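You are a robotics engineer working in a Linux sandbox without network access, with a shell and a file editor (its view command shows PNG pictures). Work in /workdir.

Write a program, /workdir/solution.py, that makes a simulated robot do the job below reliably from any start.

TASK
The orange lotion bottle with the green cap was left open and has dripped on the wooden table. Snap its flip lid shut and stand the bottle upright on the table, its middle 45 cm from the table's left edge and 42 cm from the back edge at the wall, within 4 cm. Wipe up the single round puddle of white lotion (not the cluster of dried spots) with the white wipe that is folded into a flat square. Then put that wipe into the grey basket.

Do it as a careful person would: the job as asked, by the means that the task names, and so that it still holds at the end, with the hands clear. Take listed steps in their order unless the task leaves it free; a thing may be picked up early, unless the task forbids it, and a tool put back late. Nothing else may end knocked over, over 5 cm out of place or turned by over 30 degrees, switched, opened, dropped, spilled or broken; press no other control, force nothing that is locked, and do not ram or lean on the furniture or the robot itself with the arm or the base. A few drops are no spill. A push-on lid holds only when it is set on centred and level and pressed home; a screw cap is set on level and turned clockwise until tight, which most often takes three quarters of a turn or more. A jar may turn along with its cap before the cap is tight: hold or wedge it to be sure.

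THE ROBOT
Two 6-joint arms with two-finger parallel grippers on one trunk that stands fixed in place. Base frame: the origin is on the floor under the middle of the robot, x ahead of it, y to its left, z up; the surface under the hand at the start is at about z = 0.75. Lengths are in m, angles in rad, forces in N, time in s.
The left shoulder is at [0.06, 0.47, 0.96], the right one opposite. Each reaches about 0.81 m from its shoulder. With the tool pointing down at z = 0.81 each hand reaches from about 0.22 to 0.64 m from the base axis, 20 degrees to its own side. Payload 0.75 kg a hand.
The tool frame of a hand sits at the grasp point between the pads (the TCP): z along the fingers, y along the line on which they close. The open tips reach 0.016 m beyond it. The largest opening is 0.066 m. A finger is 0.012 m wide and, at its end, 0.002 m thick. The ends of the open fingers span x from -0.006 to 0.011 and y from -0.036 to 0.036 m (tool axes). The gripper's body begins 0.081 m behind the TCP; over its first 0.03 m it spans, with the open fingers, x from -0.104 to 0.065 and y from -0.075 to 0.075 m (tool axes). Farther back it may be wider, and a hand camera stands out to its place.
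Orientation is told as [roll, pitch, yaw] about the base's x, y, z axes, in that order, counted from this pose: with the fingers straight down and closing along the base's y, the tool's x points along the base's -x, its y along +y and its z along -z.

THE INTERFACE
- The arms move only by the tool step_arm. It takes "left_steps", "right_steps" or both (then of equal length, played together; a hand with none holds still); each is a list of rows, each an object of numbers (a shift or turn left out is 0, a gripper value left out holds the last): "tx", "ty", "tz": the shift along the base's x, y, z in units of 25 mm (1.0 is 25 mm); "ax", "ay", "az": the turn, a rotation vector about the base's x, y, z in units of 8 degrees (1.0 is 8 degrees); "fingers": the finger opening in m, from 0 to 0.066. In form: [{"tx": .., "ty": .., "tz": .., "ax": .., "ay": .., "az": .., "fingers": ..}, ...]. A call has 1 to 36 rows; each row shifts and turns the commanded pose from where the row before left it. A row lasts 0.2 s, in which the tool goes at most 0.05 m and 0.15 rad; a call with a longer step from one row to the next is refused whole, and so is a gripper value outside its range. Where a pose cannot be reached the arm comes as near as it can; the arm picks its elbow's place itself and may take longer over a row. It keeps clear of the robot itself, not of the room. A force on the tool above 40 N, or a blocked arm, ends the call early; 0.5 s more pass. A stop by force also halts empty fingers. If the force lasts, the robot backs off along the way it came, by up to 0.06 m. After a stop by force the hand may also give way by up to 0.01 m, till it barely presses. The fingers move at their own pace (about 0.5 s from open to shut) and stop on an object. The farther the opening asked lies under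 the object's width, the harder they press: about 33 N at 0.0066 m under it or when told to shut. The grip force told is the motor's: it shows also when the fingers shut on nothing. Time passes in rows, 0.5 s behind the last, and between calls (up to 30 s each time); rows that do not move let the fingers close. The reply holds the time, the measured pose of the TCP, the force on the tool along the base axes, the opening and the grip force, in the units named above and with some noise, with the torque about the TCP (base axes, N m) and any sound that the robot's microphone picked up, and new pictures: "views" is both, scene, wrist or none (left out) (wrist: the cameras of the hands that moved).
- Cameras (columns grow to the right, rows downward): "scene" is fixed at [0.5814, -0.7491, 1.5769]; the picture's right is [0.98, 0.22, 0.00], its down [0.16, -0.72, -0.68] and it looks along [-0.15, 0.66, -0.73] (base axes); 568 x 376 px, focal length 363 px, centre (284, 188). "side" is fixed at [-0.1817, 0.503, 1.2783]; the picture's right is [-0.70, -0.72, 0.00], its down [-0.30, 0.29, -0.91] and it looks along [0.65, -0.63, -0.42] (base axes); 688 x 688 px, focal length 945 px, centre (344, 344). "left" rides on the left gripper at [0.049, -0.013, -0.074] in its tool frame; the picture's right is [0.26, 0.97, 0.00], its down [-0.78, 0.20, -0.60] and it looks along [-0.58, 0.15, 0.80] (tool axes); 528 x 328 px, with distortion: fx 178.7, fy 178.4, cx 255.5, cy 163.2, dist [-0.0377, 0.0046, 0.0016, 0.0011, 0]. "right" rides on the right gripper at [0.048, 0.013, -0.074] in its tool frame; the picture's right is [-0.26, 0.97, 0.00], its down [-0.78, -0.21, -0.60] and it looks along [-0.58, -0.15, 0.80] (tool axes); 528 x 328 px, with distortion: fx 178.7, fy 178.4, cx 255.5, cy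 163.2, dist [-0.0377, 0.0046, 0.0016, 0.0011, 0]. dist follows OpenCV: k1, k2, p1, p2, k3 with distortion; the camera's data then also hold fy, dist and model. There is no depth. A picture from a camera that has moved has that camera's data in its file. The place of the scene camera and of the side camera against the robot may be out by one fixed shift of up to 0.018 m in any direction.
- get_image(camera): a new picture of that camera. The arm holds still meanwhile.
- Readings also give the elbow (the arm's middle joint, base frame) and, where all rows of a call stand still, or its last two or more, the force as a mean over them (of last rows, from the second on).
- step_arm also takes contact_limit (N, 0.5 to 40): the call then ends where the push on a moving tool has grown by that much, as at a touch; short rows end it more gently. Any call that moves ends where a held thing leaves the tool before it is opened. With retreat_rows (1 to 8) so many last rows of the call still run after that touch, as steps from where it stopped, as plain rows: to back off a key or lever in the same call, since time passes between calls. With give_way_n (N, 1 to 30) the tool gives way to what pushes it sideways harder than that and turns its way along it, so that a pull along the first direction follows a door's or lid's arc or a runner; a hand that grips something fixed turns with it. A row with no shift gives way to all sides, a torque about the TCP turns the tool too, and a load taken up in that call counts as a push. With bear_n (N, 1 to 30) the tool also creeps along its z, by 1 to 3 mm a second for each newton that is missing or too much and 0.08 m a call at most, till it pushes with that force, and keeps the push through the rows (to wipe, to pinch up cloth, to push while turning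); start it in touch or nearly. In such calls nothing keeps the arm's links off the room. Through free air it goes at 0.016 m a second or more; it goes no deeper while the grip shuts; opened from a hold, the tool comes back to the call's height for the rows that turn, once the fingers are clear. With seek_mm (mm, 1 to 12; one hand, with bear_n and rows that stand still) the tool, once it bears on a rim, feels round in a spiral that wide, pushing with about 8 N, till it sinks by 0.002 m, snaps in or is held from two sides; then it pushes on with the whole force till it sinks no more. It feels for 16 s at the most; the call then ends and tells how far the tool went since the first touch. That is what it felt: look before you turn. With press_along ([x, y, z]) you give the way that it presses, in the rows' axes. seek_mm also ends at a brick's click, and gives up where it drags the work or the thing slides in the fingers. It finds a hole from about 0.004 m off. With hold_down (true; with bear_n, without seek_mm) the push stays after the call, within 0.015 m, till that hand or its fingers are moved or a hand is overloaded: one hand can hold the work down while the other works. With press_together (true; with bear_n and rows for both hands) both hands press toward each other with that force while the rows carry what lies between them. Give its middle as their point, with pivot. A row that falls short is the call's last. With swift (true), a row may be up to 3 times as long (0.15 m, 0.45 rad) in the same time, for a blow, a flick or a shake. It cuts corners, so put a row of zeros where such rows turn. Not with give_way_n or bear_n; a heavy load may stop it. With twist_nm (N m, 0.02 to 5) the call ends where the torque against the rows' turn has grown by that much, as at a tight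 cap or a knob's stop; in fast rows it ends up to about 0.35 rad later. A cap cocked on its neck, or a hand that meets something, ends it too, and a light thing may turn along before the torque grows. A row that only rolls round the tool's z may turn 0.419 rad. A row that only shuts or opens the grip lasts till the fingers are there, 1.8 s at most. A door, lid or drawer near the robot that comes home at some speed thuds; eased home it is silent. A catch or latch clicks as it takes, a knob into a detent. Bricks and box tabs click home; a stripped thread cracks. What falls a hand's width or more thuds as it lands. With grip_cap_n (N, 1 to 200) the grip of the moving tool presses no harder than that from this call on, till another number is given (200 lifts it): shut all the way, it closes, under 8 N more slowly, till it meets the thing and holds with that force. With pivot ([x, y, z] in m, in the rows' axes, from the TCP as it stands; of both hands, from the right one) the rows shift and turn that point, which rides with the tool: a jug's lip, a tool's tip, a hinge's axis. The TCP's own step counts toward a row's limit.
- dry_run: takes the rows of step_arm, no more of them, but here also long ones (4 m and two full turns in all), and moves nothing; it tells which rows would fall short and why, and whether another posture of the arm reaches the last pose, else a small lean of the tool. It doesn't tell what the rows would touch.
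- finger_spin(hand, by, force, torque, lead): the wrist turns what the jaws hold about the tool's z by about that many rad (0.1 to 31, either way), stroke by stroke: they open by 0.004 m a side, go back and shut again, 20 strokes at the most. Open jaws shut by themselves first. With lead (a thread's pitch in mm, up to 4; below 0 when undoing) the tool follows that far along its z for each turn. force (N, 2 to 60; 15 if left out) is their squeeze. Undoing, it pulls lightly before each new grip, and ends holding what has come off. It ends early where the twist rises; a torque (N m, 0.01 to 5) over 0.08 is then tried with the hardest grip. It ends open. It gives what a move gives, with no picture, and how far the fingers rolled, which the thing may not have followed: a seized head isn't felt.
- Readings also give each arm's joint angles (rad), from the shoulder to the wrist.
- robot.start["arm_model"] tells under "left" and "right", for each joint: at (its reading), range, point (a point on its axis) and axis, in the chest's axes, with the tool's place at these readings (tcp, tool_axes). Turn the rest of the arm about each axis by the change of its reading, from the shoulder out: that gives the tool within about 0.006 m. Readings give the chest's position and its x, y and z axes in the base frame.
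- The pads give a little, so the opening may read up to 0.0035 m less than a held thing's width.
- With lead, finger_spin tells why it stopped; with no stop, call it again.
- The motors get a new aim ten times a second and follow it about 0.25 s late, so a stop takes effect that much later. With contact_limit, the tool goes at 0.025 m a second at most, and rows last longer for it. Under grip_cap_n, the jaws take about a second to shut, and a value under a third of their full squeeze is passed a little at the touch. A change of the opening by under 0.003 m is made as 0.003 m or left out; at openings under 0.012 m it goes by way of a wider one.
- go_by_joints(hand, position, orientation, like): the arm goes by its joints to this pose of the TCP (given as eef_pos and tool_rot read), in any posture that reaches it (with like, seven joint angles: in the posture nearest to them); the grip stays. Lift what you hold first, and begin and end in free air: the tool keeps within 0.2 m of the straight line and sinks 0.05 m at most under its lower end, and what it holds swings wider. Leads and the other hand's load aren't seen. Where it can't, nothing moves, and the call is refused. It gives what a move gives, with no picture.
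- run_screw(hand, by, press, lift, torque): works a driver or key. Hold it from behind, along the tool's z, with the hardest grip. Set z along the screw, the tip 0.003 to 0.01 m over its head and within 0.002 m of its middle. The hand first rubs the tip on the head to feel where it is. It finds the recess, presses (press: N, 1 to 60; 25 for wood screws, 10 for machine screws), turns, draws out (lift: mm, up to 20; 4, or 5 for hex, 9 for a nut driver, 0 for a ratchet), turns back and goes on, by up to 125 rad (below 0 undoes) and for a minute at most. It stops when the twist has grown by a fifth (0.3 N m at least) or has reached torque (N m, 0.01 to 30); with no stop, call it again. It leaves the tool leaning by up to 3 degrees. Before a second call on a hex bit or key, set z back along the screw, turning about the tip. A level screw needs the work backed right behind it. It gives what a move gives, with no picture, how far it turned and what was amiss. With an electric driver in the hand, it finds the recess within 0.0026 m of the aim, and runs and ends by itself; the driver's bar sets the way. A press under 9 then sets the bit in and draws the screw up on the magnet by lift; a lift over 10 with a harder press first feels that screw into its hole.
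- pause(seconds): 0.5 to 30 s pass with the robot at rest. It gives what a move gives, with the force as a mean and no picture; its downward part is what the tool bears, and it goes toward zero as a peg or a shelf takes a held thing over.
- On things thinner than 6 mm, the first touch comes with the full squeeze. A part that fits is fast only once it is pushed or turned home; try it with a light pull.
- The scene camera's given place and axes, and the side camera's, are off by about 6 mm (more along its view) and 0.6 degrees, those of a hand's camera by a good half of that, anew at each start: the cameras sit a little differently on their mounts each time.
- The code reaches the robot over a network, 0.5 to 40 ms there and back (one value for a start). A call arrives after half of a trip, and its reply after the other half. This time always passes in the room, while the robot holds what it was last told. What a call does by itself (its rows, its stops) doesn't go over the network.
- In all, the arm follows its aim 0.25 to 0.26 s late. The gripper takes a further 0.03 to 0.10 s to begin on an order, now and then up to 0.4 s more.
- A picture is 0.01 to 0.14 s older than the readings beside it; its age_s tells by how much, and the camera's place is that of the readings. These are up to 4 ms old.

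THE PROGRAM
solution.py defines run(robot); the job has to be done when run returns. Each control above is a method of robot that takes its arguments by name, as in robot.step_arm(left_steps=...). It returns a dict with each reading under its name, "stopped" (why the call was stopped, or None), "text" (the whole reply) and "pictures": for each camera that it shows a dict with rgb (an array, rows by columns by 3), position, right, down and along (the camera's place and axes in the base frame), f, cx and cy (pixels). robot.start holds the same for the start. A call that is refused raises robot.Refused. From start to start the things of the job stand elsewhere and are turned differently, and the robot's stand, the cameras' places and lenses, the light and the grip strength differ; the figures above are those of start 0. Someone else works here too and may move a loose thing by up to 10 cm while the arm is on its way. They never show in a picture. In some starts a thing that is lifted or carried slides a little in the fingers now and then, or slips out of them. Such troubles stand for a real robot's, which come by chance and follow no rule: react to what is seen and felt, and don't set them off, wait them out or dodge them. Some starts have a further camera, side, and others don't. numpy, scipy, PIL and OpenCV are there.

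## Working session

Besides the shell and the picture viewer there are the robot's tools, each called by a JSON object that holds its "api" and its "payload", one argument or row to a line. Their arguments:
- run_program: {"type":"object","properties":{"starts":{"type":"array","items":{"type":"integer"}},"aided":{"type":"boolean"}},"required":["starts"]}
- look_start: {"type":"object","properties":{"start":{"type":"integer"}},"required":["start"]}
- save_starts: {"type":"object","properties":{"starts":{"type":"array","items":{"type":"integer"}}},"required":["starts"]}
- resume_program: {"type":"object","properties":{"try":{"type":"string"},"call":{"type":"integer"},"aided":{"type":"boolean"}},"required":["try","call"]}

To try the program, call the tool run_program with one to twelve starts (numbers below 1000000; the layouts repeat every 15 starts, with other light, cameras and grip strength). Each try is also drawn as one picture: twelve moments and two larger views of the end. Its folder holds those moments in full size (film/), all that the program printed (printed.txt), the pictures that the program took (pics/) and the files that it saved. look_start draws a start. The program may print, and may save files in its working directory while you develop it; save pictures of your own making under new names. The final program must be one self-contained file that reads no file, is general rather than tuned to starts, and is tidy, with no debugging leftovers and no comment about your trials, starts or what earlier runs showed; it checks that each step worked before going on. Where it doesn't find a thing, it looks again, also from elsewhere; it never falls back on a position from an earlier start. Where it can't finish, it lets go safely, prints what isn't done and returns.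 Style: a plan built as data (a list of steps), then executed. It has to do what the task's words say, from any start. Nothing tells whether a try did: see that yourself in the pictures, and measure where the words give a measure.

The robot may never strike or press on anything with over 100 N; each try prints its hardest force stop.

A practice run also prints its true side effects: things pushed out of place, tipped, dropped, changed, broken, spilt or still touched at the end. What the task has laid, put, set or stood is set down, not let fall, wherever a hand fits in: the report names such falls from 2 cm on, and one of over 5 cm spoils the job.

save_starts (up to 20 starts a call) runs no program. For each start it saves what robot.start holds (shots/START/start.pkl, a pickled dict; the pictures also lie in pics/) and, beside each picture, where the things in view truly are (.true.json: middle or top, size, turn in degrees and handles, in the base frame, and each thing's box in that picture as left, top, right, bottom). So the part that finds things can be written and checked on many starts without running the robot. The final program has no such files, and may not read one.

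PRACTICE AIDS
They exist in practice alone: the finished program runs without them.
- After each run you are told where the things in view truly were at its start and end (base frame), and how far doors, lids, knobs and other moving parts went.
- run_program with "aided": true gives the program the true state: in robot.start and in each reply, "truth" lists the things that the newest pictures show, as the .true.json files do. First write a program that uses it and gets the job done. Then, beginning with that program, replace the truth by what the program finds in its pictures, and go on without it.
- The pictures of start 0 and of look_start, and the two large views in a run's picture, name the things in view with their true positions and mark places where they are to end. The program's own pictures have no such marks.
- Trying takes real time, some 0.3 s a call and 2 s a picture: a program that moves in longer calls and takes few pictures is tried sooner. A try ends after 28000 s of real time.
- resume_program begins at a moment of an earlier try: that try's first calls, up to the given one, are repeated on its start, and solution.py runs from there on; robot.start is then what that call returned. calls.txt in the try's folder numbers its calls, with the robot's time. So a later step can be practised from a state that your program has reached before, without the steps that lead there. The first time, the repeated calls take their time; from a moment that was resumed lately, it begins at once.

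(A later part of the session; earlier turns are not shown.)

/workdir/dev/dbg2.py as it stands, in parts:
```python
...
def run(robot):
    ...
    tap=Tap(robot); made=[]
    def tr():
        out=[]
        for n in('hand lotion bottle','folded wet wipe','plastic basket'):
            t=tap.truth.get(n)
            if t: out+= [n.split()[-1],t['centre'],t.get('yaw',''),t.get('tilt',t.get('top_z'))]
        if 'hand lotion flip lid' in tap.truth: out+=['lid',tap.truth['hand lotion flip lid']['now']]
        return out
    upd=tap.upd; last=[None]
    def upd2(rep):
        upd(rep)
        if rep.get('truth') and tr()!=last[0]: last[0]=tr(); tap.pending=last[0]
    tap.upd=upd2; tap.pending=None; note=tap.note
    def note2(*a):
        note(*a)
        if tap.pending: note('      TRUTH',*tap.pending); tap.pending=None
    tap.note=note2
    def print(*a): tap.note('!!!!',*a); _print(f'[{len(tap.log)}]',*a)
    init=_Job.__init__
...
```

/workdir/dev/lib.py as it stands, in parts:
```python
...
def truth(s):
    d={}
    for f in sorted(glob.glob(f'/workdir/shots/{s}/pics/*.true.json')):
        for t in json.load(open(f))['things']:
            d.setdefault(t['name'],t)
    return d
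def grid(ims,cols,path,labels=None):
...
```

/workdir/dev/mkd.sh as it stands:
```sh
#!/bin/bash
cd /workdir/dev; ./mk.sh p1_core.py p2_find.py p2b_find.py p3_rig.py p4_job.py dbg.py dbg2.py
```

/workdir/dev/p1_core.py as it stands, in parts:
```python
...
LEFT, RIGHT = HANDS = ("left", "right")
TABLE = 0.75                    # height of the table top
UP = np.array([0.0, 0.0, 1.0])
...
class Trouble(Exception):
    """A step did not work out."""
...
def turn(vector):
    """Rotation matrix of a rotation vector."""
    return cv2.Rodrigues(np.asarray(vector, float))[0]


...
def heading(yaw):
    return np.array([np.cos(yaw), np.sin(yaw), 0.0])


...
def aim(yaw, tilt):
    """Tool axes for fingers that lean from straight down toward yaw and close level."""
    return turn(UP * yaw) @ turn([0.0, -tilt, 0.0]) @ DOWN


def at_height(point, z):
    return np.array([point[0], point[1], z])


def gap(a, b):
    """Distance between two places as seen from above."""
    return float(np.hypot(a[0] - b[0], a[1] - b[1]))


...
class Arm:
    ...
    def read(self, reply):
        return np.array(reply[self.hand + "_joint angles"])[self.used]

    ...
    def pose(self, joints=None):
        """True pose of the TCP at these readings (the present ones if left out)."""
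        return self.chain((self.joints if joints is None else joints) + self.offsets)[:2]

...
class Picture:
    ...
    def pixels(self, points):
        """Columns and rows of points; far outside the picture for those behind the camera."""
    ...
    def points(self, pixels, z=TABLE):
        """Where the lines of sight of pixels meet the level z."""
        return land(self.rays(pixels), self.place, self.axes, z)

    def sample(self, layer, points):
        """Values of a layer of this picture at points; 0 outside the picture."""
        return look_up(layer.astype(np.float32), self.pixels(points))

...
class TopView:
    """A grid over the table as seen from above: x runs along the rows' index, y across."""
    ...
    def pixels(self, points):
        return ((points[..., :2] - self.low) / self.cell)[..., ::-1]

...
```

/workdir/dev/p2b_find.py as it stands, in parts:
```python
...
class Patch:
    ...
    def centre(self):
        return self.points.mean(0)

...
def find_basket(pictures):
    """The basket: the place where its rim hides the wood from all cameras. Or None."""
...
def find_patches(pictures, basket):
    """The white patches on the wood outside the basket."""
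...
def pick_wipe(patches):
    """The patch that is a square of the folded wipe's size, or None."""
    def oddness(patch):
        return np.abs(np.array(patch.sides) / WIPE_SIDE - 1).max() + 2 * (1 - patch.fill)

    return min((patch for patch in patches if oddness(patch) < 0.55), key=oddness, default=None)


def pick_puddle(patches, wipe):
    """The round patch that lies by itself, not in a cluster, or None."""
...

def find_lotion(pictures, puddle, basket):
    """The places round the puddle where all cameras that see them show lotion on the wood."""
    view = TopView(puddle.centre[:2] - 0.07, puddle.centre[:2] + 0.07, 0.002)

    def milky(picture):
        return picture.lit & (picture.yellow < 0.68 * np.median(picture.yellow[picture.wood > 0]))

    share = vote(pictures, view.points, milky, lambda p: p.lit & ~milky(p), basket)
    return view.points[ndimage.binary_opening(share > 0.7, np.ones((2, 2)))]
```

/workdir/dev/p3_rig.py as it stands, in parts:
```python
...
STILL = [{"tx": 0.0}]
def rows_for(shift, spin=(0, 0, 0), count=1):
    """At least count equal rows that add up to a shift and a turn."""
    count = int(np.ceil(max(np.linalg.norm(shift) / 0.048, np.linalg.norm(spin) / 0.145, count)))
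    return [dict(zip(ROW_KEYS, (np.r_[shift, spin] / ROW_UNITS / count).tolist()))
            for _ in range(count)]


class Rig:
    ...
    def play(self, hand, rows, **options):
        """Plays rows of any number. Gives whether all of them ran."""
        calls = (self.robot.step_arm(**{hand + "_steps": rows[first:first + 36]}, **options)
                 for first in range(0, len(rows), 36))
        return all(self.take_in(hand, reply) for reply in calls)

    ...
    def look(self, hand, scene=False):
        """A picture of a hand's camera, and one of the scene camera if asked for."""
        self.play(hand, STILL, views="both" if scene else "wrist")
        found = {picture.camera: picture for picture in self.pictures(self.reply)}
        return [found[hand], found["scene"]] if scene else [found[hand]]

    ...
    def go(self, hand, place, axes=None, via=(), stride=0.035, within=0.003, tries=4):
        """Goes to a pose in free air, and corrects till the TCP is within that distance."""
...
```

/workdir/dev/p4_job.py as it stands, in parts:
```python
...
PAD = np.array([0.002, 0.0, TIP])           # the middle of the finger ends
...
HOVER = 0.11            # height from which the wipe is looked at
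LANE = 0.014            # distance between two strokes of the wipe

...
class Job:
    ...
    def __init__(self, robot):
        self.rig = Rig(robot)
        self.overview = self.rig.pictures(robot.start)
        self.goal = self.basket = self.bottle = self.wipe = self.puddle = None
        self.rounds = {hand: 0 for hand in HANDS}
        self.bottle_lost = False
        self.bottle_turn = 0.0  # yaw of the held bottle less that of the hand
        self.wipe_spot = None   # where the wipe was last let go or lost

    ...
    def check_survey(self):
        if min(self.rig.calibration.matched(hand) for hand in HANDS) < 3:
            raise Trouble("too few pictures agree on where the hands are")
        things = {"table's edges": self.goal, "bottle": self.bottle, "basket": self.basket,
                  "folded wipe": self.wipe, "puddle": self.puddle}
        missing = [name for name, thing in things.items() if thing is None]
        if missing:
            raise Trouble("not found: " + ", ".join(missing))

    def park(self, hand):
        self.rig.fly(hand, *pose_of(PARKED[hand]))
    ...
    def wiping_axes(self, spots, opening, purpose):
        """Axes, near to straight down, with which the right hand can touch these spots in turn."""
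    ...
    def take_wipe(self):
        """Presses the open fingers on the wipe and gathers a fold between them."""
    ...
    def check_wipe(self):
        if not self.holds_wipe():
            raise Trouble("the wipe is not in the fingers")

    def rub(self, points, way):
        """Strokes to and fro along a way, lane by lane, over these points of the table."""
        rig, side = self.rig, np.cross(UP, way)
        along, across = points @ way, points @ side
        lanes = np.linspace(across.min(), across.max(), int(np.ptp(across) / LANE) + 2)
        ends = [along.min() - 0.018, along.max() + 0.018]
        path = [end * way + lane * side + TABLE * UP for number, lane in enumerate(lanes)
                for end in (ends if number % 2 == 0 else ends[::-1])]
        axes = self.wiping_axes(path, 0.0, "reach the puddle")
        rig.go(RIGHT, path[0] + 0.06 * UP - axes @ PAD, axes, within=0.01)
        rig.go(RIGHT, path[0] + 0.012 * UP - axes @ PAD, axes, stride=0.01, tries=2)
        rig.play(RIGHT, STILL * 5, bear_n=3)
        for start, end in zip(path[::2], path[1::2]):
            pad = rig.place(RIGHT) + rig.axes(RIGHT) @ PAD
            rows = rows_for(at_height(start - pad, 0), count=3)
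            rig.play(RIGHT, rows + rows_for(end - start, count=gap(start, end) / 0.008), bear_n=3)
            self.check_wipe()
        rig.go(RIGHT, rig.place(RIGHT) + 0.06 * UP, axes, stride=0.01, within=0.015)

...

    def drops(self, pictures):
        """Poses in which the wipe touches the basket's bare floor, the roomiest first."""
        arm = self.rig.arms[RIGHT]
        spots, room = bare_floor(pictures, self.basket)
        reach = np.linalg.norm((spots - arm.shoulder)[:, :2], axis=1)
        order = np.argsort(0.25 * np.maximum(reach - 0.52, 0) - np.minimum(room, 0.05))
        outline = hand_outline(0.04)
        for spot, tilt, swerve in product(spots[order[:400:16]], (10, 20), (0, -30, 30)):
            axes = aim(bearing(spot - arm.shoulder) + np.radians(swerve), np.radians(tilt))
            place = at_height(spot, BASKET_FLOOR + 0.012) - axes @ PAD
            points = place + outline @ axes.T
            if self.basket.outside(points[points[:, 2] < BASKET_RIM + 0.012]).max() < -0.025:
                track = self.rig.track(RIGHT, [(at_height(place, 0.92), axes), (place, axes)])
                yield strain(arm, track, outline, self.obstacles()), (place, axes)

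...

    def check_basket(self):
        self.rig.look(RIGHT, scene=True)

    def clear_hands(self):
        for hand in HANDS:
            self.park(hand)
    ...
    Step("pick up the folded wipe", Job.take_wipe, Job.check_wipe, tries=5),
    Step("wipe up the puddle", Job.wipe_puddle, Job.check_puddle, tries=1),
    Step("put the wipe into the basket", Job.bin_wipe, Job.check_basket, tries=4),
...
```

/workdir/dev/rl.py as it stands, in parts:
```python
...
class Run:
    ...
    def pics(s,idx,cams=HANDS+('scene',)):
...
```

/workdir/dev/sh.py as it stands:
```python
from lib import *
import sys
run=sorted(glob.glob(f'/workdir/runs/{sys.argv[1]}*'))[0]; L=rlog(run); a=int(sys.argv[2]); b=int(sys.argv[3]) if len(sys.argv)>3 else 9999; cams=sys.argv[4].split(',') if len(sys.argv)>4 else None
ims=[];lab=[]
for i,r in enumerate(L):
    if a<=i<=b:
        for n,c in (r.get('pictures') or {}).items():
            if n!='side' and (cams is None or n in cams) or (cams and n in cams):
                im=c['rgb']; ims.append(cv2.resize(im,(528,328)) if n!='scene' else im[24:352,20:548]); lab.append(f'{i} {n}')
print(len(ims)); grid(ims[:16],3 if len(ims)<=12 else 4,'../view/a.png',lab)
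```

```bash
cd /workdir/dev; grep -v "^[0-9]* [lr] " ../runs/011_start3/dbg.txt | cut -c1-200; echo; awk '/==== wipe up/{f=1} f' ../runs/011_start3/dbg.txt | grep "^[0-9]" | cut -c1-150 | head -42; python sh.py 011 85 200 right
```

```text
==== look the table over
      TRUTH bottle [0.371, 0.013, 0.809] 1.0 0 wipe [0.339, -0.088, 0.752]  0.758 basket [0.556, -0.242, 0.788] -165.0 0 lid 100.0
23 get_image {'camera': 'scene'}
   -> find_goal [ 0.5805 -0.0052  0.75  ]
   -> fit_bottle Bottle([0.3735 0.01  ] yaw 3 lid 100 m 0.73)
   -> find_basket Box([ 0.555 -0.25 ] 105)
   -> pick_wipe Patch([ 0.3425 -0.0934] [0.08  0.081] 0.94)
   -> pick_puddle Patch([ 0.2804 -0.232 ] [0.056 0.074] 0.76)
==== snap the bottle's lid shut
   -> easiest take the bottle 1 0.0 [0.0] 0.0s
   -> fit_bottle Bottle([0.3726 0.0103] yaw -0 lid 100 m 0.74)
   -> fit_bottle Bottle([0.3721 0.0098] yaw 2 lid 100 m 0.73)
      TRUTH bottle [0.371, 0.012, 0.81] 1.0 1 wipe [0.339, -0.088, 0.752]  0.758 basket [0.556, -0.242, 0.788] -165.0 0 lid 100.0
   -> easiest carry the bottle 1 0.0 [0.0] 0.0s
      TRUTH bottle [0.37, 0.015, 0.82] 1.0 2 wipe [0.339, -0.088, 0.752]  0.758 basket [0.556, -0.242, 0.788] -165.0 0 lid 100.0
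      TRUTH bottle [0.371, 0.012, 0.829] 1.0 1 wipe [0.339, -0.088, 0.752]  0.758 basket [0.556, -0.242, 0.788] -165.0 0 lid 100.0
      TRUTH bottle [0.327, 0.04, 0.844] -102.0 3 wipe [0.339, -0.088, 0.752]  0.758 basket [0.556, -0.242, 0.788] -165.0 0 lid 100.0
      TRUTH bottle [0.33, 0.042, 0.835] -103.0 2 wipe [0.339, -0.088, 0.752]  0.758 basket [0.556, -0.242, 0.788] -165.0 0 lid 100.0
      TRUTH bottle [0.329, 0.044, 0.83] -102.0 1 wipe [0.339, -0.088, 0.752]  0.758 basket [0.556, -0.242, 0.788] -165.0 0 lid 100.0
      TRUTH bottle [0.328, 0.042, 0.818] -102.0 1 wipe [0.339, -0.088, 0.752]  0.758 basket [0.556, -0.242, 0.788] -165.0 0 lid 100.0
      TRUTH bottle [0.329, 0.042, 0.811] -102.0 1 wipe [0.339, -0.088, 0.752]  0.758 basket [0.556, -0.242, 0.788] -165.0 0 lid 100.0
      TRUTH bottle [0.33, 0.042, 0.811] -102.0 1 wipe [0.339, -0.088, 0.752]  0.758 basket [0.556, -0.242, 0.788] -165.0 0 lid 100.0
      TRUTH bottle [0.331, 0.042, 0.811] -102.0 1 wipe [0.339, -0.088, 0.752]  0.758 basket [0.556, -0.242, 0.788] -165.0 0 lid 100.0
      TRUTH bottle [0.331, 0.041, 0.811] -102.0 1 wipe [0.339, -0.088, 0.752]  0.758 basket [0.556, -0.242, 0.788] -165.0 0 lid 100.0
      TRUTH bottle [0.331, 0.041, 0.811] -101.0 1 wipe [0.339, -0.088, 0.752]  0.758 basket [0.556, -0.242, 0.788] -165.0 0 lid 100.0
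      TRUTH bottle [0.331, 0.041, 0.811] -101.0 1 wipe [0.339, -0.088, 0.752]  0.758 basket [0.556, -0.242, 0.788] -165.0 0 lid 100.1
   -> fit_bottle Bottle([0.3297 0.0408] yaw -103 lid 100 m 0.88)
      TRUTH bottle [0.331, 0.041, 0.811] -101.0 1 wipe [0.339, -0.088, 0.752]  0.758 basket [0.556, -0.242, 0.788] -165.0 0 lid 91.7
      TRUTH bottle [0.332, 0.041, 0.811] -101.0 1 wipe [0.339, -0.088, 0.752]  0.758 basket [0.556, -0.242, 0.788] -165.0 0 lid 86.5
      TRUTH bottle [0.332, 0.041, 0.811] -101.0 1 wipe [0.339, -0.088, 0.752]  0.758 basket [0.556, -0.242, 0.788] -165.0 0 lid 63.3
      TRUTH bottle [0.332, 0.041, 0.811] -101.0 1 wipe [0.339, -0.088, 0.752]  0.758 basket [0.556, -0.242, 0.788] -165.0 0 lid 36.8
      TRUTH bottle [0.332, 0.041, 0.811] -101.0 1 wipe [0.339, -0.088, 0.752]  0.758 basket [0.556, -0.242, 0.788] -165.0 0 lid 16.6
      TRUTH bottle [0.332, 0.041, 0.811] -101.0 2 wipe [0.339, -0.088, 0.752]  0.758 basket [0.556, -0.242, 0.788] -165.0 0 lid 9.8
      TRUTH bottle [0.332, 0.041, 0.81] -101.0 2 wipe [0.339, -0.088, 0.752]  0.758 basket [0.556, -0.242, 0.788] -165.0 0 lid 9.8
      TRUTH bottle [0.332, 0.041, 0.81] -101.0 2 wipe [0.339, -0.088, 0.752]  0.758 basket [0.556, -0.242, 0.788] -165.0 0 lid 9.9
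      TRUTH bottle [0.332, 0.042, 0.81] -101.0 2 wipe [0.339, -0.088, 0.752]  0.758 basket [0.556, -0.242, 0.788] -165.0 0 lid 9.6
      TRUTH bottle [0.332, 0.041, 0.81] -101.0 2 wipe [0.339, -0.088, 0.752]  0.758 basket [0.556, -0.242, 0.788] -165.0 0 lid 8.9
      TRUTH bottle [0.332, 0.041, 0.81] -101.0 2 wipe [0.339, -0.088, 0.752]  0.758 basket [0.556, -0.242, 0.788] -165.0 0 lid -0.0
      TRUTH bottle [0.332, 0.041, 0.81] -101.0 1 wipe [0.339, -0.088, 0.752]  0.758 basket [0.556, -0.242, 0.788] -165.0 0 lid -0.0
   -> fit_bottle Bottle([0.3351 0.0416] yaw -92 lid 2 m 0.88)
==== stand the bottle at its place
   -> easiest carry the bottle 20 0.42 [0.53, 0.9, 1.25, inf, 0.61, 0.43, 0.81, 1.28, inf, 0.56, 0.53, 0.9] 0.2s
      TRUTH bottle [0.33, 0.044, 0.827] -101.0 1 wipe [0.339, -0.088, 0.752]  0.758 basket [0.556, -0.242, 0.788] -165.0 0 lid -0.0
      TRUTH bottle [0.575, 0.014, 0.825] -23.0 2 wipe [0.339, -0.088, 0.752]  0.758 basket [0.556, -0.242, 0.788] -165.0 0 lid -0.0
      TRUTH bottle [0.578, 0.01, 0.829] -22.0 2 wipe [0.339, -0.088, 0.752]  0.758 basket [0.556, -0.242, 0.788] -165.0 0 lid -0.0
      TRUTH bottle [0.576, 0.012, 0.813] -22.0 1 wipe [0.339, -0.088, 0.752]  0.758 basket [0.556, -0.242, 0.788] -165.0 0 lid -0.0
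      TRUTH bottle [0.578, 0.011, 0.81] -22.0 0 wipe [0.339, -0.088, 0.752]  0.758 basket [0.556, -0.242, 0.788] -165.0 0 lid -0.0
      TRUTH bottle [0.578, 0.011, 0.809] -22.0 0 wipe [0.339, -0.088, 0.752]  0.758 basket [0.556, -0.242, 0.788] -165.0 0 lid -0.0
   -> fit_bottle Bottle([0.5796 0.0063] yaw -25 lid 0 m 0.75)
==== pick up the folded wipe
   -> easiest take the wipe 5 0.03 [1.33, 0.36, 0.31, 1.8, 0.03] 0.0s
   -> pick_wipe Patch([ 0.3424 -0.094 ] [0.08 0.08] 0.94)
      TRUTH bottle [0.578, 0.011, 0.809] -22.0 0 wipe [0.342, -0.078, 0.753]  0.766 basket [0.556, -0.242, 0.788] -165.0 0 lid -0.0
      TRUTH bottle [0.578, 0.011, 0.809] -22.0 0 wipe [0.338, -0.095, 0.788]  0.813 basket [0.556, -0.242, 0.788] -165.0 0 lid -0.0
      TRUTH bottle [0.578, 0.011, 0.809] -22.0 0 wipe [0.344, -0.088, 0.808]  0.833 basket [0.556, -0.242, 0.788] -165.0 0 lid -0.0
==== wipe up the puddle
   -> easiest reach the puddle 1 0.03 [0.03] 0.0s
      TRUTH bottle [0.578, 0.011, 0.809] -22.0 0 wipe [0.252, -0.169, 0.806]  0.834 basket [0.556, -0.242, 0.788] -165.0 0 lid -0.0
      TRUTH bottle [0.578, 0.011, 0.809] -22.0 0 wipe [0.249, -0.171, 0.762]  0.783 basket [0.556, -0.242, 0.788] -165.0 0 lid -0.0
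      TRUTH bottle [0.578, 0.011, 0.809] -22.0 0 wipe [0.247, -0.172, 0.757]  0.775 basket [0.556, -0.242, 0.788] -165.0 0 lid -0.0
      TRUTH bottle [0.578, 0.011, 0.809] -22.0 0 wipe [0.246, -0.171, 0.754]  0.77 basket [0.556, -0.242, 0.788] -165.0 0 lid -0.0
      TRUTH bottle [0.578, 0.011, 0.809] -22.0 0 wipe [0.257, -0.258, 0.754]  0.768 basket [0.556, -0.242, 0.788] -165.0 0 lid -0.0
      TRUTH bottle [0.578, 0.011, 0.809] -22.0 0 wipe [0.255, -0.188, 0.753]  0.77 basket [0.556, -0.242, 0.788] -165.0 0 lid -0.0
      TRUTH bottle [0.578, 0.011, 0.809] -22.0 0 wipe [0.28, -0.261, 0.753]  0.769 basket [0.556, -0.242, 0.788] -165.0 0 lid -0.0
      TRUTH bottle [0.578, 0.011, 0.809] -22.0 0 wipe [0.282, -0.189, 0.753]  0.769 basket [0.556, -0.242, 0.788] -165.0 0 lid -0.0
      TRUTH bottle [0.578, 0.011, 0.809] -22.0 0 wipe [0.306, -0.263, 0.753]  0.769 basket [0.556, -0.242, 0.788] -165.0 0 lid -0.0
      TRUTH bottle [0.578, 0.011, 0.809] -22.0 0 wipe [0.303, -0.273, 0.793]  0.821 basket [0.556, -0.242, 0.788] -165.0 0 lid -0.0
      TRUTH bottle [0.578, 0.011, 0.809] -22.0 0 wipe [0.323, -0.266, 0.851]  0.879 basket [0.556, -0.242, 0.788] -165.0 0 lid -0.0
      TRUTH bottle [0.578, 0.011, 0.809] -22.0 0 wipe [0.323, -0.266, 0.852]  0.88 basket [0.556, -0.242, 0.788] -165.0 0 lid -0.0
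      TRUTH bottle [0.578, 0.011, 0.809] -22.0 0 wipe [0.239, -0.184, 0.849]  0.877 basket [0.556, -0.242, 0.788] -165.0 0 lid -0.0
      TRUTH bottle [0.578, 0.011, 0.809] -22.0 0 wipe [0.239, -0.183, 0.849]  0.877 basket [0.556, -0.242, 0.788] -165.0 0 lid -0.0
   -> find_lotion 578 pts
   -> easiest reach the puddle 1 0.03 [0.03] 0.0s
      TRUTH bottle [0.578, 0.011, 0.809] -22.0 0 wipe [0.233, -0.258, 0.8]  0.827 basket [0.556, -0.242, 0.788] -165.0 0 lid -0.0
      TRUTH bottle [0.578, 0.011, 0.809] -22.0 0 wipe [0.235, -0.261, 0.758]  0.778 basket [0.556, -0.242, 0.788] -165.0 0 lid -0.0
      TRUTH bottle [0.578, 0.011, 0.809] -22.0 0 wipe [0.235, -0.261, 0.756]  0.775 basket [0.556, -0.242, 0.788] -165.0 0 lid -0.0
      TRUTH bottle [0.578, 0.011, 0.809] -22.0 0 wipe [0.314, -0.261, 0.753]  0.768 basket [0.556, -0.242, 0.788] -165.0 0 lid -0.0
      TRUTH bottle [0.578, 0.011, 0.809] -22.0 0 wipe [0.247, -0.241, 0.752]  0.767 basket [0.556, -0.242, 0.788] -165.0 0 lid -0.0
      TRUTH bottle [0.578, 0.011, 0.809] -22.0 0 wipe [0.246, -0.241, 0.752]  0.767 basket [0.556, -0.242, 0.788] -165.0 0 lid -0.0
      TRUTH bottle [0.578, 0.011, 0.809] -22.0 0 wipe [0.245, -0.224, 0.752]  0.767 basket [0.556, -0.242, 0.788] -165.0 0 lid -0.0
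      TRUTH bottle [0.578, 0.011, 0.809] -22.0 0 wipe [0.244, -0.224, 0.752]  0.767 basket [0.556, -0.242, 0.788] -165.0 0 lid -0.0
      TRUTH bottle [0.578, 0.011, 0.809] -22.0 0 wipe [0.246, -0.201, 0.752]  0.767 basket [0.556, -0.242, 0.788] -165.0 0 lid -0.0
      TRUTH bottle [0.578, 0.011, 0.809] -22.0 0 wipe [0.244, -0.201, 0.752]  0.767 basket [0.556, -0.242, 0.788] -165.0 0 lid -0.0
      TRUTH bottle [0.578, 0.011, 0.809] -22.0 0 wipe [0.241, -0.206, 0.789]  0.819 basket [0.556, -0.242, 0.788] -165.0 0 lid -0.0
      TRUTH bottle [0.578, 0.011, 0.809] -22.0 0 wipe [0.324, -0.263, 0.848]  0.877 basket [0.556, -0.242, 0.788] -165.0 0 lid -0.0
      TRUTH bottle [0.578, 0.011, 0.809] -22.0 0 wipe [0.324, -0.263, 0.849]  0.878 basket [0.556, -0.242, 0.788] -165.0 0 lid -0.0
      TRUTH bottle [0.578, 0.011, 0.809] -22.0 0 wipe [0.24, -0.181, 0.848]  0.877 basket [0.556, -0.242, 0.788] -165.0 0 lid -0.0
   -> find_lotion 145 pts
   -> easiest reach the puddle 1 0.03 [0.03] 0.0s
      TRUTH bottle [0.578, 0.011, 0.809] -22.0 0 wipe [0.306, -0.277, 0.795]  0.824 basket [0.556, -0.242, 0.788] -165.0 0 lid -0.0
      TRUTH bottle [0.578, 0.011, 0.809] -22.0 0 wipe [0.31, -0.277, 0.756]  0.777 basket [0.556, -0.242, 0.788] -165.0 0 lid -0.0
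      TRUTH bottle [0.578, 0.011, 0.809] -22.0 0 wipe [0.31, -0.277, 0.754]  0.772 basket [0.556, -0.242, 0.788] -165.0 0 lid -0.0
      TRUTH bottle [0.578, 0.011, 0.809] -22.0 0 wipe [0.311, -0.179, 0.752]  0.767 basket [0.556, -0.242, 0.788] -165.0 0 lid -0.0
      TRUTH bottle [0.578, 0.011, 0.809] -22.0 0 wipe [0.3, -0.256, 0.753]  0.768 basket [0.556, -0.242, 0.788] -165.0 0 lid -0.0
      TRUTH bottle [0.578, 0.011, 0.809] -22.0 0 wipe [0.279, -0.19, 0.752]  0.767 basket [0.556, -0.242, 0.788] -165.0 0 lid -0.0
      TRUTH bottle [0.578, 0.011, 0.809] -22.0 0 wipe [0.274, -0.257, 0.753]  0.767 basket [0.556, -0.242, 0.788] -165.0 0 lid -0.0
      TRUTH bottle [0.578, 0.011, 0.809] -22.0 0 wipe [0.251, -0.189, 0.752]  0.766 basket [0.556, -0.242, 0.788] -165.0 0 lid -0.0
      TRUTH bottle [0.578, 0.011, 0.809] -22.0 0 wipe [0.251, -0.179, 0.804]  0.826 basket [0.556, -0.242, 0.788] -165.0 0 lid -0.0
      TRUTH bottle [0.578, 0.011, 0.809] -22.0 0 wipe [0.325, -0.256, 0.858]  0.881 basket [0.556, -0.242, 0.788] -165.0 0 lid -0.0
      TRUTH bottle [0.578, 0.011, 0.809] -22.0 0 wipe [0.327, -0.257, 0.859]  0.882 basket [0.556, -0.242, 0.788] -165.0 0 lid -0.0
      TRUTH bottle [0.578, 0.011, 0.809] -22.0 0 wipe [0.247, -0.177, 0.857]  0.88 basket [0.556, -0.242, 0.788] -165.0 0 lid -0.0
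      TRUTH bottle [0.578, 0.011, 0.809] -22.0 0 wipe [0.246, -0.176, 0.857]  0.88 basket [0.556, -0.242, 0.788] -165.0 0 lid -0.0
   -> find_lotion 164 pts
      TRUTH bottle [0.578, 0.011, 0.809] -22.0 0 wipe [0.326, -0.259, 0.857]  0.88 basket [0.556, -0.242, 0.788] -165.0 0 lid -0.0
      TRUTH bottle [0.578, 0.011, 0.809] -22.0 0 wipe [0.327, -0.259, 0.857]  0.88 basket [0.556, -0.242, 0.788] -165.0 0 lid -0.0
      TRUTH bottle [0.578, 0.011, 0.809] -22.0 0 wipe [0.244, -0.178, 0.856]  0.879 basket [0.556, -0.242, 0.788] -165.0 0 lid -0.0
      TRUTH bottle [0.578, 0.011, 0.809] -22.0 0 wipe [0.243, -0.178, 0.857]  0.879 basket [0.556, -0.242, 0.788] -165.0 0 lid -0.0
   -> find_lotion 133 pts
!!!! wipe up the puddle: there is still lotion on the table
==== getting clear
==== letting go
!!!! Not done: wipe up the puddle; put the wipe into the basket; take the hands away
cal [7, 6] calls 137 t 231.5

91 r t=142 n=7 [ 253.5 -176.8  835. ] tilt 7.8 yaw 36.9 roll 1.2 q [ 1. 38. 22.] F [8.2, 11.0, -3.8] w 0.0021 21.1  
92 r t=143 n=6 [ 252.2 -179.4  785.4] tilt 8.7 yaw 37.7 roll 0.6 q [-2. 28. 24.] F [1.8, 0.4, 6.6] w 0.0021 21.2  
93 r t=144 n=1 [ 250.1 -180.4  776.2] tilt 8.2 yaw 37.4 roll -0.1 q [-4. 27. 27.] F [-3.8, -8.1, 5.9] w 0.0021 21.2  
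94 r t=146 n=5 [ 249.9 -179.5  770.2] tilt 8.1 yaw 37.6 roll -0.2 q [-4. 26. 27.] F [-5.0, -8.9, 5.7] w 0.0021 20.6 {'bear_n': 3} 
95 r t=150 n=17 [ 260.1 -268.9  767.8] tilt 10.2 yaw 38.1 roll 0.7 q [ 1. 15.  9.] F [5.7, 14.5, 13.7] w 0.0018 20.8 {'bear_n': 3} 
96 r t=154 n=17 [ 258.9 -194.7  768.8] tilt 8.4 yaw 37.5 roll 0.0 q [-3. 24. 23.] F [-5.3, -11.9, 8.5] w 0.0021 21.2 {'bear_n': 3} 
97 r t=157 n=17 [ 284.5 -270.3  768.1] tilt 10.0 yaw 38.2 roll 0.4 q [ 2. 17.  4.] F [7.1, 14.2, 13.3] w 0.0021 21.4 {'bear_n': 3} 
98 r t=161 n=17 [ 286.2 -195.5  768. ] tilt 8.2 yaw 37.5 roll -0.1 q [-2. 26. 18.] F [-6.5, -13.3, 9.4] w 0.0021 20.6 {'bear_n': 3} 
99 r t=165 n=17 [ 311.3 -271.1  768.2] tilt 9.6 yaw 38.0 roll 0.2 q [ 3. 19. -1.] F [8.4, 14.3, 11.0] w 0.0021 20.6 {'bear_n': 3} 
100 r t=167 n=7 [ 303.2 -281.8  821.5] tilt 6.4 yaw 37.1 roll -0.2 q [ 3. 34.  1.] F [-2.2, -2.8, -10.0] w 0.0021 20.3  
101 r t=168 n=2 [ 323.2 -275.2  879.6] tilt 7.8 yaw 45.0 roll 0.1 q [  5.  46. -11.] F [-1.2, -0.8, -9.0] w 0.0021 21.6  
102 r t=169 n=1 [ 323.7 -274.5  881.2] tilt 8.0 yaw 45.1 roll 0.3 q [  5.  46. -11.] F [-1.3, 0.7, -10.3] w 0.0021 21.0 {'views': 'wrist'} 
103 r t=170 n=4 [ 240.1 -192.5  878.5] tilt 7.4 yaw 44.6 roll -0.4 q [ 0. 46. 15.] F [-7.0, -10.6, -1.9] w 0.0021 21.0  
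104 r t=171 n=1 [ 239.3 -192.2  878.1] tilt 7.3 yaw 44.7 roll -0.5 q [ 0. 47. 15.] F [-6.1, -11.2, -2.1] w 0.0021 20.9 {'views': 'both'} 
105 r t=172 n=3 [ 233.1 -267.2  828.7] tilt 8.2 yaw 37.5 roll 0.0 q [-1. 31. 16.] F [6.8, 10.2, -5.8] w 0.0021 21.2  
106 r t=174 n=6 [ 233.9 -269.5  779.7] tilt 8.3 yaw 37.5 roll 0.1 q [-3. 19. 18.] F [2.8, 3.3, 7.0] w 0.0021 21.4  
107 r t=176 n=5 [ 234.2 -269.5  775.9] tilt 8.3 yaw 37.5 roll 0.2 q [-3. 18. 18.] F [0.9, 3.3, 7.0] w 0.0021 21.3 {'bear_n': 3} 
108 r t=179 n=15 [ 319.1 -269.6  767.9] tilt 7.8 yaw 37.2 roll -0.4 q [ 2. 23.  1.] F [-12.7, -6.0, 8.4] w 0.0018 21.2 {'bear_n': 3} 
109 r t=183 n=15 [ 250.4 -249.5  768.4] tilt 9.8 yaw 36.9 roll 0.4 q [-4. 17. 20.] F [14.1, 6.9, 12.2] w 0.0018 21.0 {'bear_n': 3} ["right hand out of
110 r t=183 n=15 [ 250.  -249.8  768.2] tilt 9.8 yaw 36.9 roll 0.4 q [-4. 16. 20.] F [12.2, 4.2, 12.3] w 0.0018 20.6 {'bear_n': 3} ["right hand out of
111 r t=186 n=15 [ 249.6 -232.2  768.2] tilt 9.7 yaw 36.8 roll 0.4 q [-5. 18. 23.] F [12.9, 7.4, 12.4] w 0.0018 21.4 {'bear_n': 3} ["right hand out of
112 r t=187 n=15 [ 248.5 -232.   767.9] tilt 9.7 yaw 36.9 roll 0.3 q [-5. 18. 23.] F [13.1, 7.0, 12.6] w 0.0018 21.0 {'bear_n': 3} ["right hand out of
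113 r t=190 n=15 [ 250.4 -208.8  768.2] tilt 9.7 yaw 36.7 roll 0.3 q [-5. 20. 26.] F [12.9, 8.0, 12.5] w 0.0018 20.6 {'bear_n': 3} ["right hand out of
114 r t=191 n=15 [ 248.6 -208.3  768.2] tilt 9.7 yaw 36.8 roll 0.3 q [-6. 20. 27.] F [13.7, 7.5, 12.7] w 0.0018 20.3 {'bear_n': 3} ["right hand out of
115 r t=193 n=6 [ 239.  -216.   819.6] tilt 5.9 yaw 37.6 roll -0.7 q [-1. 35. 22.] F [-2.2, -2.5, -10.3] w 0.0018 21.1  
116 r t=194 n=4 [ 321.2 -272.7  878.4] tilt 7.6 yaw 44.9 roll 0.3 q [  5.  46. -11.] F [-1.7, -0.3, -9.9] w 0.0018 20.9  
117 r t=195 n=1 [ 321.7 -273.1  879.5] tilt 7.6 yaw 45.0 roll 0.4 q [  5.  46. -11.] F [-1.8, 0.1, -9.4] w 0.0018 21.0 {'views': 'wrist'} 
118 r t=196 n=4 [ 239.7 -192.   878.8] tilt 7.7 yaw 44.9 roll -0.4 q [ 0. 46. 15.] F [-6.6, -12.0, -1.8] w 0.0018 20.9  
119 r t=197 n=1 [ 239.1 -191.2  879.2] tilt 7.7 yaw 44.8 roll -0.4 q [ 0. 46. 15.] F [-5.1, -10.7, -1.9] w 0.0018 20.1 {'views': 'both'} 
120 r t=198 n=4 [ 302.8 -285.2  825.7] tilt 7.6 yaw 37.7 roll 0.0 q [ 3. 33. -1.] F [2.5, 2.4, 6.4] w 0.0018 20.5  
121 r t=200 n=5 [ 305.1 -288.5  778.3] tilt 8.0 yaw 37.1 roll 0.0 q [ 3. 22. -1.] F [3.7, 2.9, 6.8] w 0.0018 20.8  
122 r t=201 n=5 [ 304.8 -288.6  773.3] tilt 8.0 yaw 37.0 roll 0.1 q [ 3. 21. -1.] F [3.9, 2.1, 6.8] w 0.0018 20.8 {'bear_n': 3} 
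123 r t=205 n=17 [ 306.3 -182.1  768.1] tilt 8.3 yaw 36.7 roll -0.1 q [-1. 28. 17.] F [-8.0, -12.6, 9.0] w 0.0018 21.6 {'bear_n': 3} 
124 r t=209 n=17 [ 297.1 -272.1  767.6] tilt 9.5 yaw 37.5 roll 0.3 q [ 3. 18.  2.] F [7.4, 13.2, 13.1] w 0.0018 20.8 {'bear_n': 3} 
125 r t=213 n=17 [ 272.9 -192.4  767.8] tilt 8.4 yaw 36.9 roll 0.0 q [-3. 25. 22.] F [-6.5, -11.3, 7.5] w 0.0018 21.0 {'bear_n': 3} 
126 r t=217 n=17 [ 271.6 -272.8  768. ] tilt 9.8 yaw 37.5 roll 0.6 q [ 1. 16.  7.] F [7.2, 13.4, 12.3] w 0.0018 20.7 {'bear_n': 3} 
127 r t=221 n=17 [ 244.9 -192.   768. ] tilt 8.4 yaw 37.0 roll 0.2 q [-4. 23. 27.] F [-5.5, -13.9, 7.9] w 0.0018 21.3 {'bear_n': 3} 
128 r t=223 n=7 [ 247.2 -189.4  828. ] tilt 8.2 yaw 37.0 roll -0.3 q [-2. 36. 25.] F [-0.7, -2.3, -9.9] w 0.0018 21.1  
129 r t=224 n=4 [ 321.9 -267.5  883.1] tilt 8.3 yaw 45.1 roll 1.0 q [  6.  46. -11.] F [-2.5, -0.4, -9.7] w 0.0021 20.5  
130 r t=225 n=1 [ 323.2 -268.6  883.6] tilt 8.3 yaw 45.0 roll 1.0 q [  6.  46. -11.] F [-2.5, -0.9, -9.1] w 0.0021 21.3 {'views': 'wrist'} 
131 r t=226 n=4 [ 243.3 -187.7  881.8] tilt 8.0 yaw 45.1 roll -0.4 q [ 0. 47. 15.] F [-6.4, -10.9, -1.9] w 0.0021 20.5  
132 r t=227 n=1 [ 242.8 -187.1  881.6] tilt 7.9 yaw 45.2 roll -0.5 q [ 0. 47. 15.] F [-6.0, -11.6, -1.8] w 0.0021 21.2 {'views': 'both'} 
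8
```

View /workdir/view/a.png

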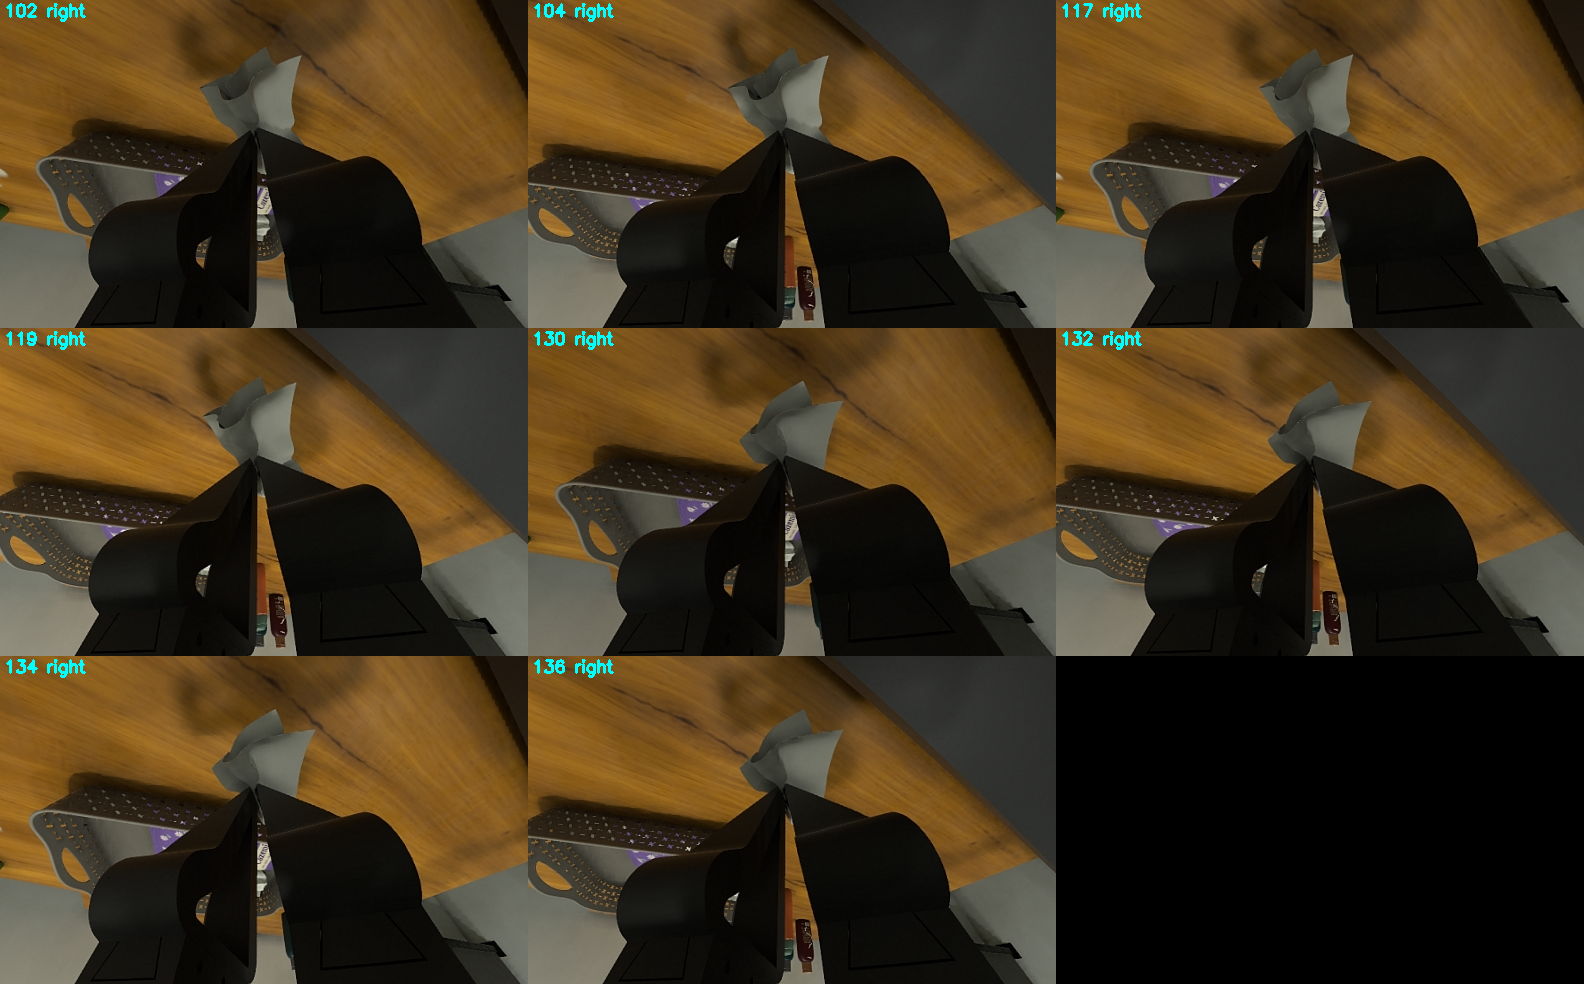

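```bash
cd /workdir/dev; grep -h "^109 \|^110 " ../runs/011_start3/dbg.txt | cut -c130-600; cat > w1.py <<'E'
from rl import *
R=Run(sys.argv[1]); ims=[];lab=[]
P0=R.pics(range(24)); B=find_basket(P0); pa=find_patches(P0,B); w=pick_wipe(pa); pu=pick_puddle(pa,w)
V=TopView(pu.centre[:2]-0.08,pu.centre[:2]+0.08,0.0008)
for p in R.pics([2,23]+[int(a) for a in sys.argv[2:]]):
    im=np.dstack([p.sample(p.rgb[...,k],V.points) for k in range(3)]); ims.append((255*(im/255)**0.7).astype(np.uint8)[::-1,::-1]); lab.append(f'{p.i} {p.camera}')
    y=p.sample(p.yellow,V.points)/np.median(p.yellow[p.wood>0]); ims.append(np.clip(y*200,0,255).astype(np.uint8)[::-1,::-1]); lab.append('')
grid(ims,8,'../view/a.png',lab)
E
python w1.py 011 102 104 117 119 130 132
```

```text
} ["right hand out of reach, approached as far as the arm can: row 15 (row 15: the arm would meet the robot's body; short by 0.003 m and 0.0 rad)"]
} ["right hand out of reach, approached as far as the arm can: row 1 (row 1: the arm would meet the robot's body; short by 0.005 m and 0.0 rad)"]
```

View /workdir/view/a.png

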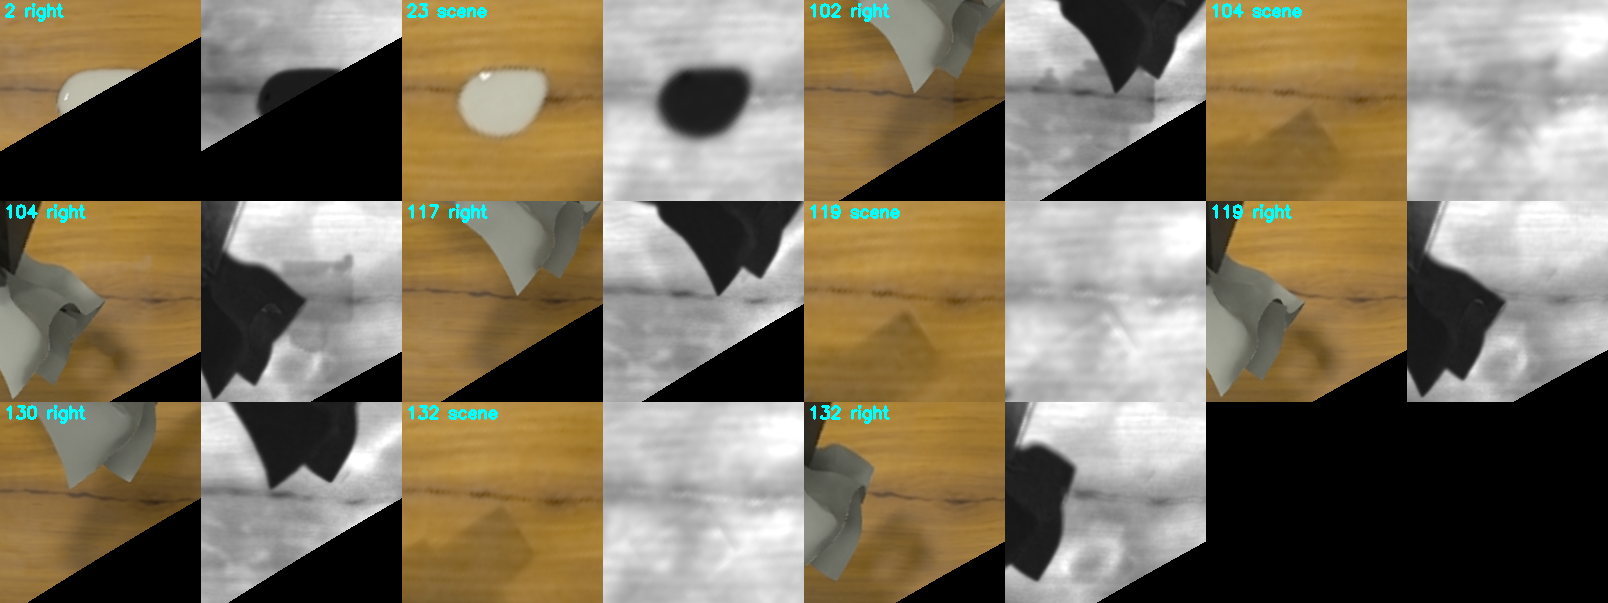

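```bash
cd /workdir/dev; cat > w2.py <<'E'
from rl import *
R=Run('011'); p=R.pics([102],('right',))[0]; a=R.arms['right']; P,A=a.pose(p.joints)
for h in(0.13,0.16,0.19):
  for px in((385,70),(400,80),(120,90),(110,100)):
    q=p.points([px],z=P[2]-h)[0]; d=(q-P)@turn(UP*np.radians(45)); ring=np.array([q+0.06*heading(t) for t in np.arange(8)*np.pi/4]); uv=p.pixels(ring)
    print(h,px,d.round(3),uv.min(0).round(),uv.max(0).round())
E
python w2.py
```

```text
0.13 (385, 70) [ 0.034  0.136 -0.13 ] [327.  -3.] [446. 118.]
0.13 (400, 80) [ 0.049  0.156 -0.13 ] [344.  13.] [461. 125.]
0.13 (120, 90) [-0.022 -0.142 -0.13 ] [53. 26.] [176. 134.]
0.13 (110, 100) [-0.015 -0.161 -0.13 ] [45. 41.] [165. 141.]
0.16 (385, 70) [ 0.048  0.156 -0.16 ] [335.   9.] [437. 113.]
0.16 (400, 80) [ 0.066  0.178 -0.16 ] [352.  24.] [451. 120.]
0.16 (120, 90) [-0.016 -0.166 -0.16 ] [63. 36.] [169. 129.]
0.16 (110, 100) [-0.009 -0.188 -0.16 ] [55. 50.] [158. 136.]
0.19 (385, 70) [ 0.062  0.175 -0.19 ] [341.  17.] [431. 108.]
0.19 (400, 80) [ 0.082  0.2   -0.19 ] [357.  32.] [444. 116.]
0.19 (120, 90) [-0.01 -0.19 -0.19] [70. 43.] [163. 125.]
0.19 (110, 100) [-0.002 -0.215 -0.19 ] [62. 57.] [153. 132.]
```

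```bash
cd /workdir/dev; python - <<'E'
s=open('p2b_find.py').read()
a=s.index('def find_lotion(')
s=s[:a]+'''def find_lotion(pictures, puddle):
    """The places round the puddle where all of the pictures show lotion on the wood."""
    view = TopView(puddle.centre[:2] - 0.06, puddle.centre[:2] + 0.06, 0.0015)
    milky = [picture.lit & (picture.yellow < 0.62 * np.median(picture.yellow[picture.wood > 0]))
             for picture in pictures]
    seen = [ndimage.binary_dilation(picture.sample(layer, view.points) > 0.5)
            for picture, layer in zip(pictures, milky)]
    return view.points[ndimage.binary_erosion(np.all(seen, 0))]
'''
open('p2b_find.py','w').write(s)
s=open('p4_job.py').read()
a=s.index('    def rub('); b=s.index('    def drops(')
s=s[:a]+'''    def rub(self, points):
        """Strokes to the right and back, lane by lane, over these points of the table."""
        rig, low, high = self.rig, points.min(0), points.max(0)
        inset = min(0.006, (high[0] - low[0]) / 2)
        lanes = np.linspace(low[0] + inset, high[0] - inset, 2 + int((high[0] - low[0]) / LANE) // 2 * 2)
        ends = [high[1] + 0.025, low[1] - 0.025]
        path = [np.array([x, y, TABLE]) for number, x in enumerate(lanes)
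                for y in (ends if number % 2 == 0 else ends[::-1])]
        axes = self.wiping_axes(path, 0.0, "reach the puddle")
        rig.go(RIGHT, path[0] + 0.06 * UP - axes @ PAD, axes, within=0.01)
        rig.go(RIGHT, path[0] + 0.012 * UP - axes @ PAD, axes, stride=0.01, tries=2)
        rig.play(RIGHT, STILL * 5, bear_n=3)
        for start, end in zip(path[::2], path[1::2]):
            pad = rig.place(RIGHT) + rig.axes(RIGHT) @ PAD
            rows = rows_for(at_height(start - pad, 0), count=2)
            rig.play(RIGHT, rows + rows_for(end - start, count=gap(start, end) / 0.01), bear_n=3)
            self.check_wipe()
        rig.go(RIGHT, rig.place(RIGHT) + 0.06 * UP, axes, stride=0.01, within=0.015)

    def wipe_puddle(self):
        """The first pass takes up the lotion, the second the film that is left."""
        self.take_wipe()
        self.check_wipe()
        for _ in range(2):
            self.rub(self.lotion)

    def check_puddle(self):
        """Looks at the puddle's place from both sides, past the wipe that hangs in the fingers."""
        pictures = []
        for yaw, offset in (45, [-0.035, -0.135, 0.14]), (10, [0.02, 0.145, 0.14]):
            place = at_height(self.puddle.centre, TABLE) + turn(UP * np.radians(yaw)) @ offset
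            self.rig.go(RIGHT, place, aim(np.radians(yaw), np.radians(8)), within=0.015)
            pictures += self.rig.look(RIGHT)
        left = find_lotion(pictures, self.puddle)
        if len(left) > 4:
            self.lotion = left
            raise Trouble("there is still lotion on the table")

'''+s[b:]
s=s.replace('''            raise Trouble("not found: " + ", ".join(missing))
''','''            raise Trouble("not found: " + ", ".join(missing))
        self.lotion = self.puddle.points
''')
s=s.replace("self.goal = self.basket = self.bottle = self.wipe = self.puddle = None","self.goal = self.basket = self.bottle = self.wipe = self.puddle = self.lotion = None")
s=s.replace("LANE = 0.014 ","LANE = 0.016 ")
s=s.replace("Job.check_puddle, tries=1","Job.check_puddle, tries=3")
s=s.replace('''    def check_basket(self):
        self.rig.look(RIGHT, scene=True)
''','''    def check_basket(self):
        self.rig.look(RIGHT, scene=True)
        self.rig.go(RIGHT, at_height(self.wipe_spot, 1.0), within=0.02)
        self.rig.look(RIGHT, scene=True)
''')
open('p4_job.py','w').write(s)
s=open('dbg2.py').read()
a=s.index("    def tr():"); b=s.index("    def print(")
s=s[:a]+'''    def tr():
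        out=[]
        for n in('hand lotion bottle','folded wet wipe','plastic basket'):
            t=tap.truth.get(n)
            if t: out+= [n.split()[-1],t['centre'],t.get('yaw',''),t.get('tilt',t.get('top_z'))]
        if 'hand lotion flip lid' in tap.truth: out+=['lid',tap.truth['hand lotion flip lid']['now']]
        return out
    note=tap.note; last=[None]
    def note2(*a):
        now=tr()
        if isinstance(a[0],int) and now!=last[0]: last[0]=now; note(*a,'##',*now)
        else: note(*a)
    tap.note=note2
'''+s[b:]
open('dbg2.py','w').write(s)
E
./mkd.sh; cat > su.sh <<'E'
#!/bin/bash
# short summary of runs: su.sh 012
for d in /workdir/runs/$1*; do echo "## $d"; grep -v "^[0-9]* [lr] \|get_image\|^====" $d/dbg.txt | sed 's/   -> //; s/easiest //; s/ \[[0-9., inf]*\] [0-9.]*s$//; s/fit_bottle Bottle//; s/find_//; s/pick_//; s/Patch//' | tr '\n' ';' | cut -c1-1500; echo; grep -o "^[0-9]* [lr] .*\(stopped\|out of reach\|thud\|left the\|leaves\)[^#]*" $d/dbg.txt | sed 's/ tilt.*\[["'"'"']/ /' | cut -c1-200 | head -8; done
E
chmod +x su.sh
```

```text
built
```

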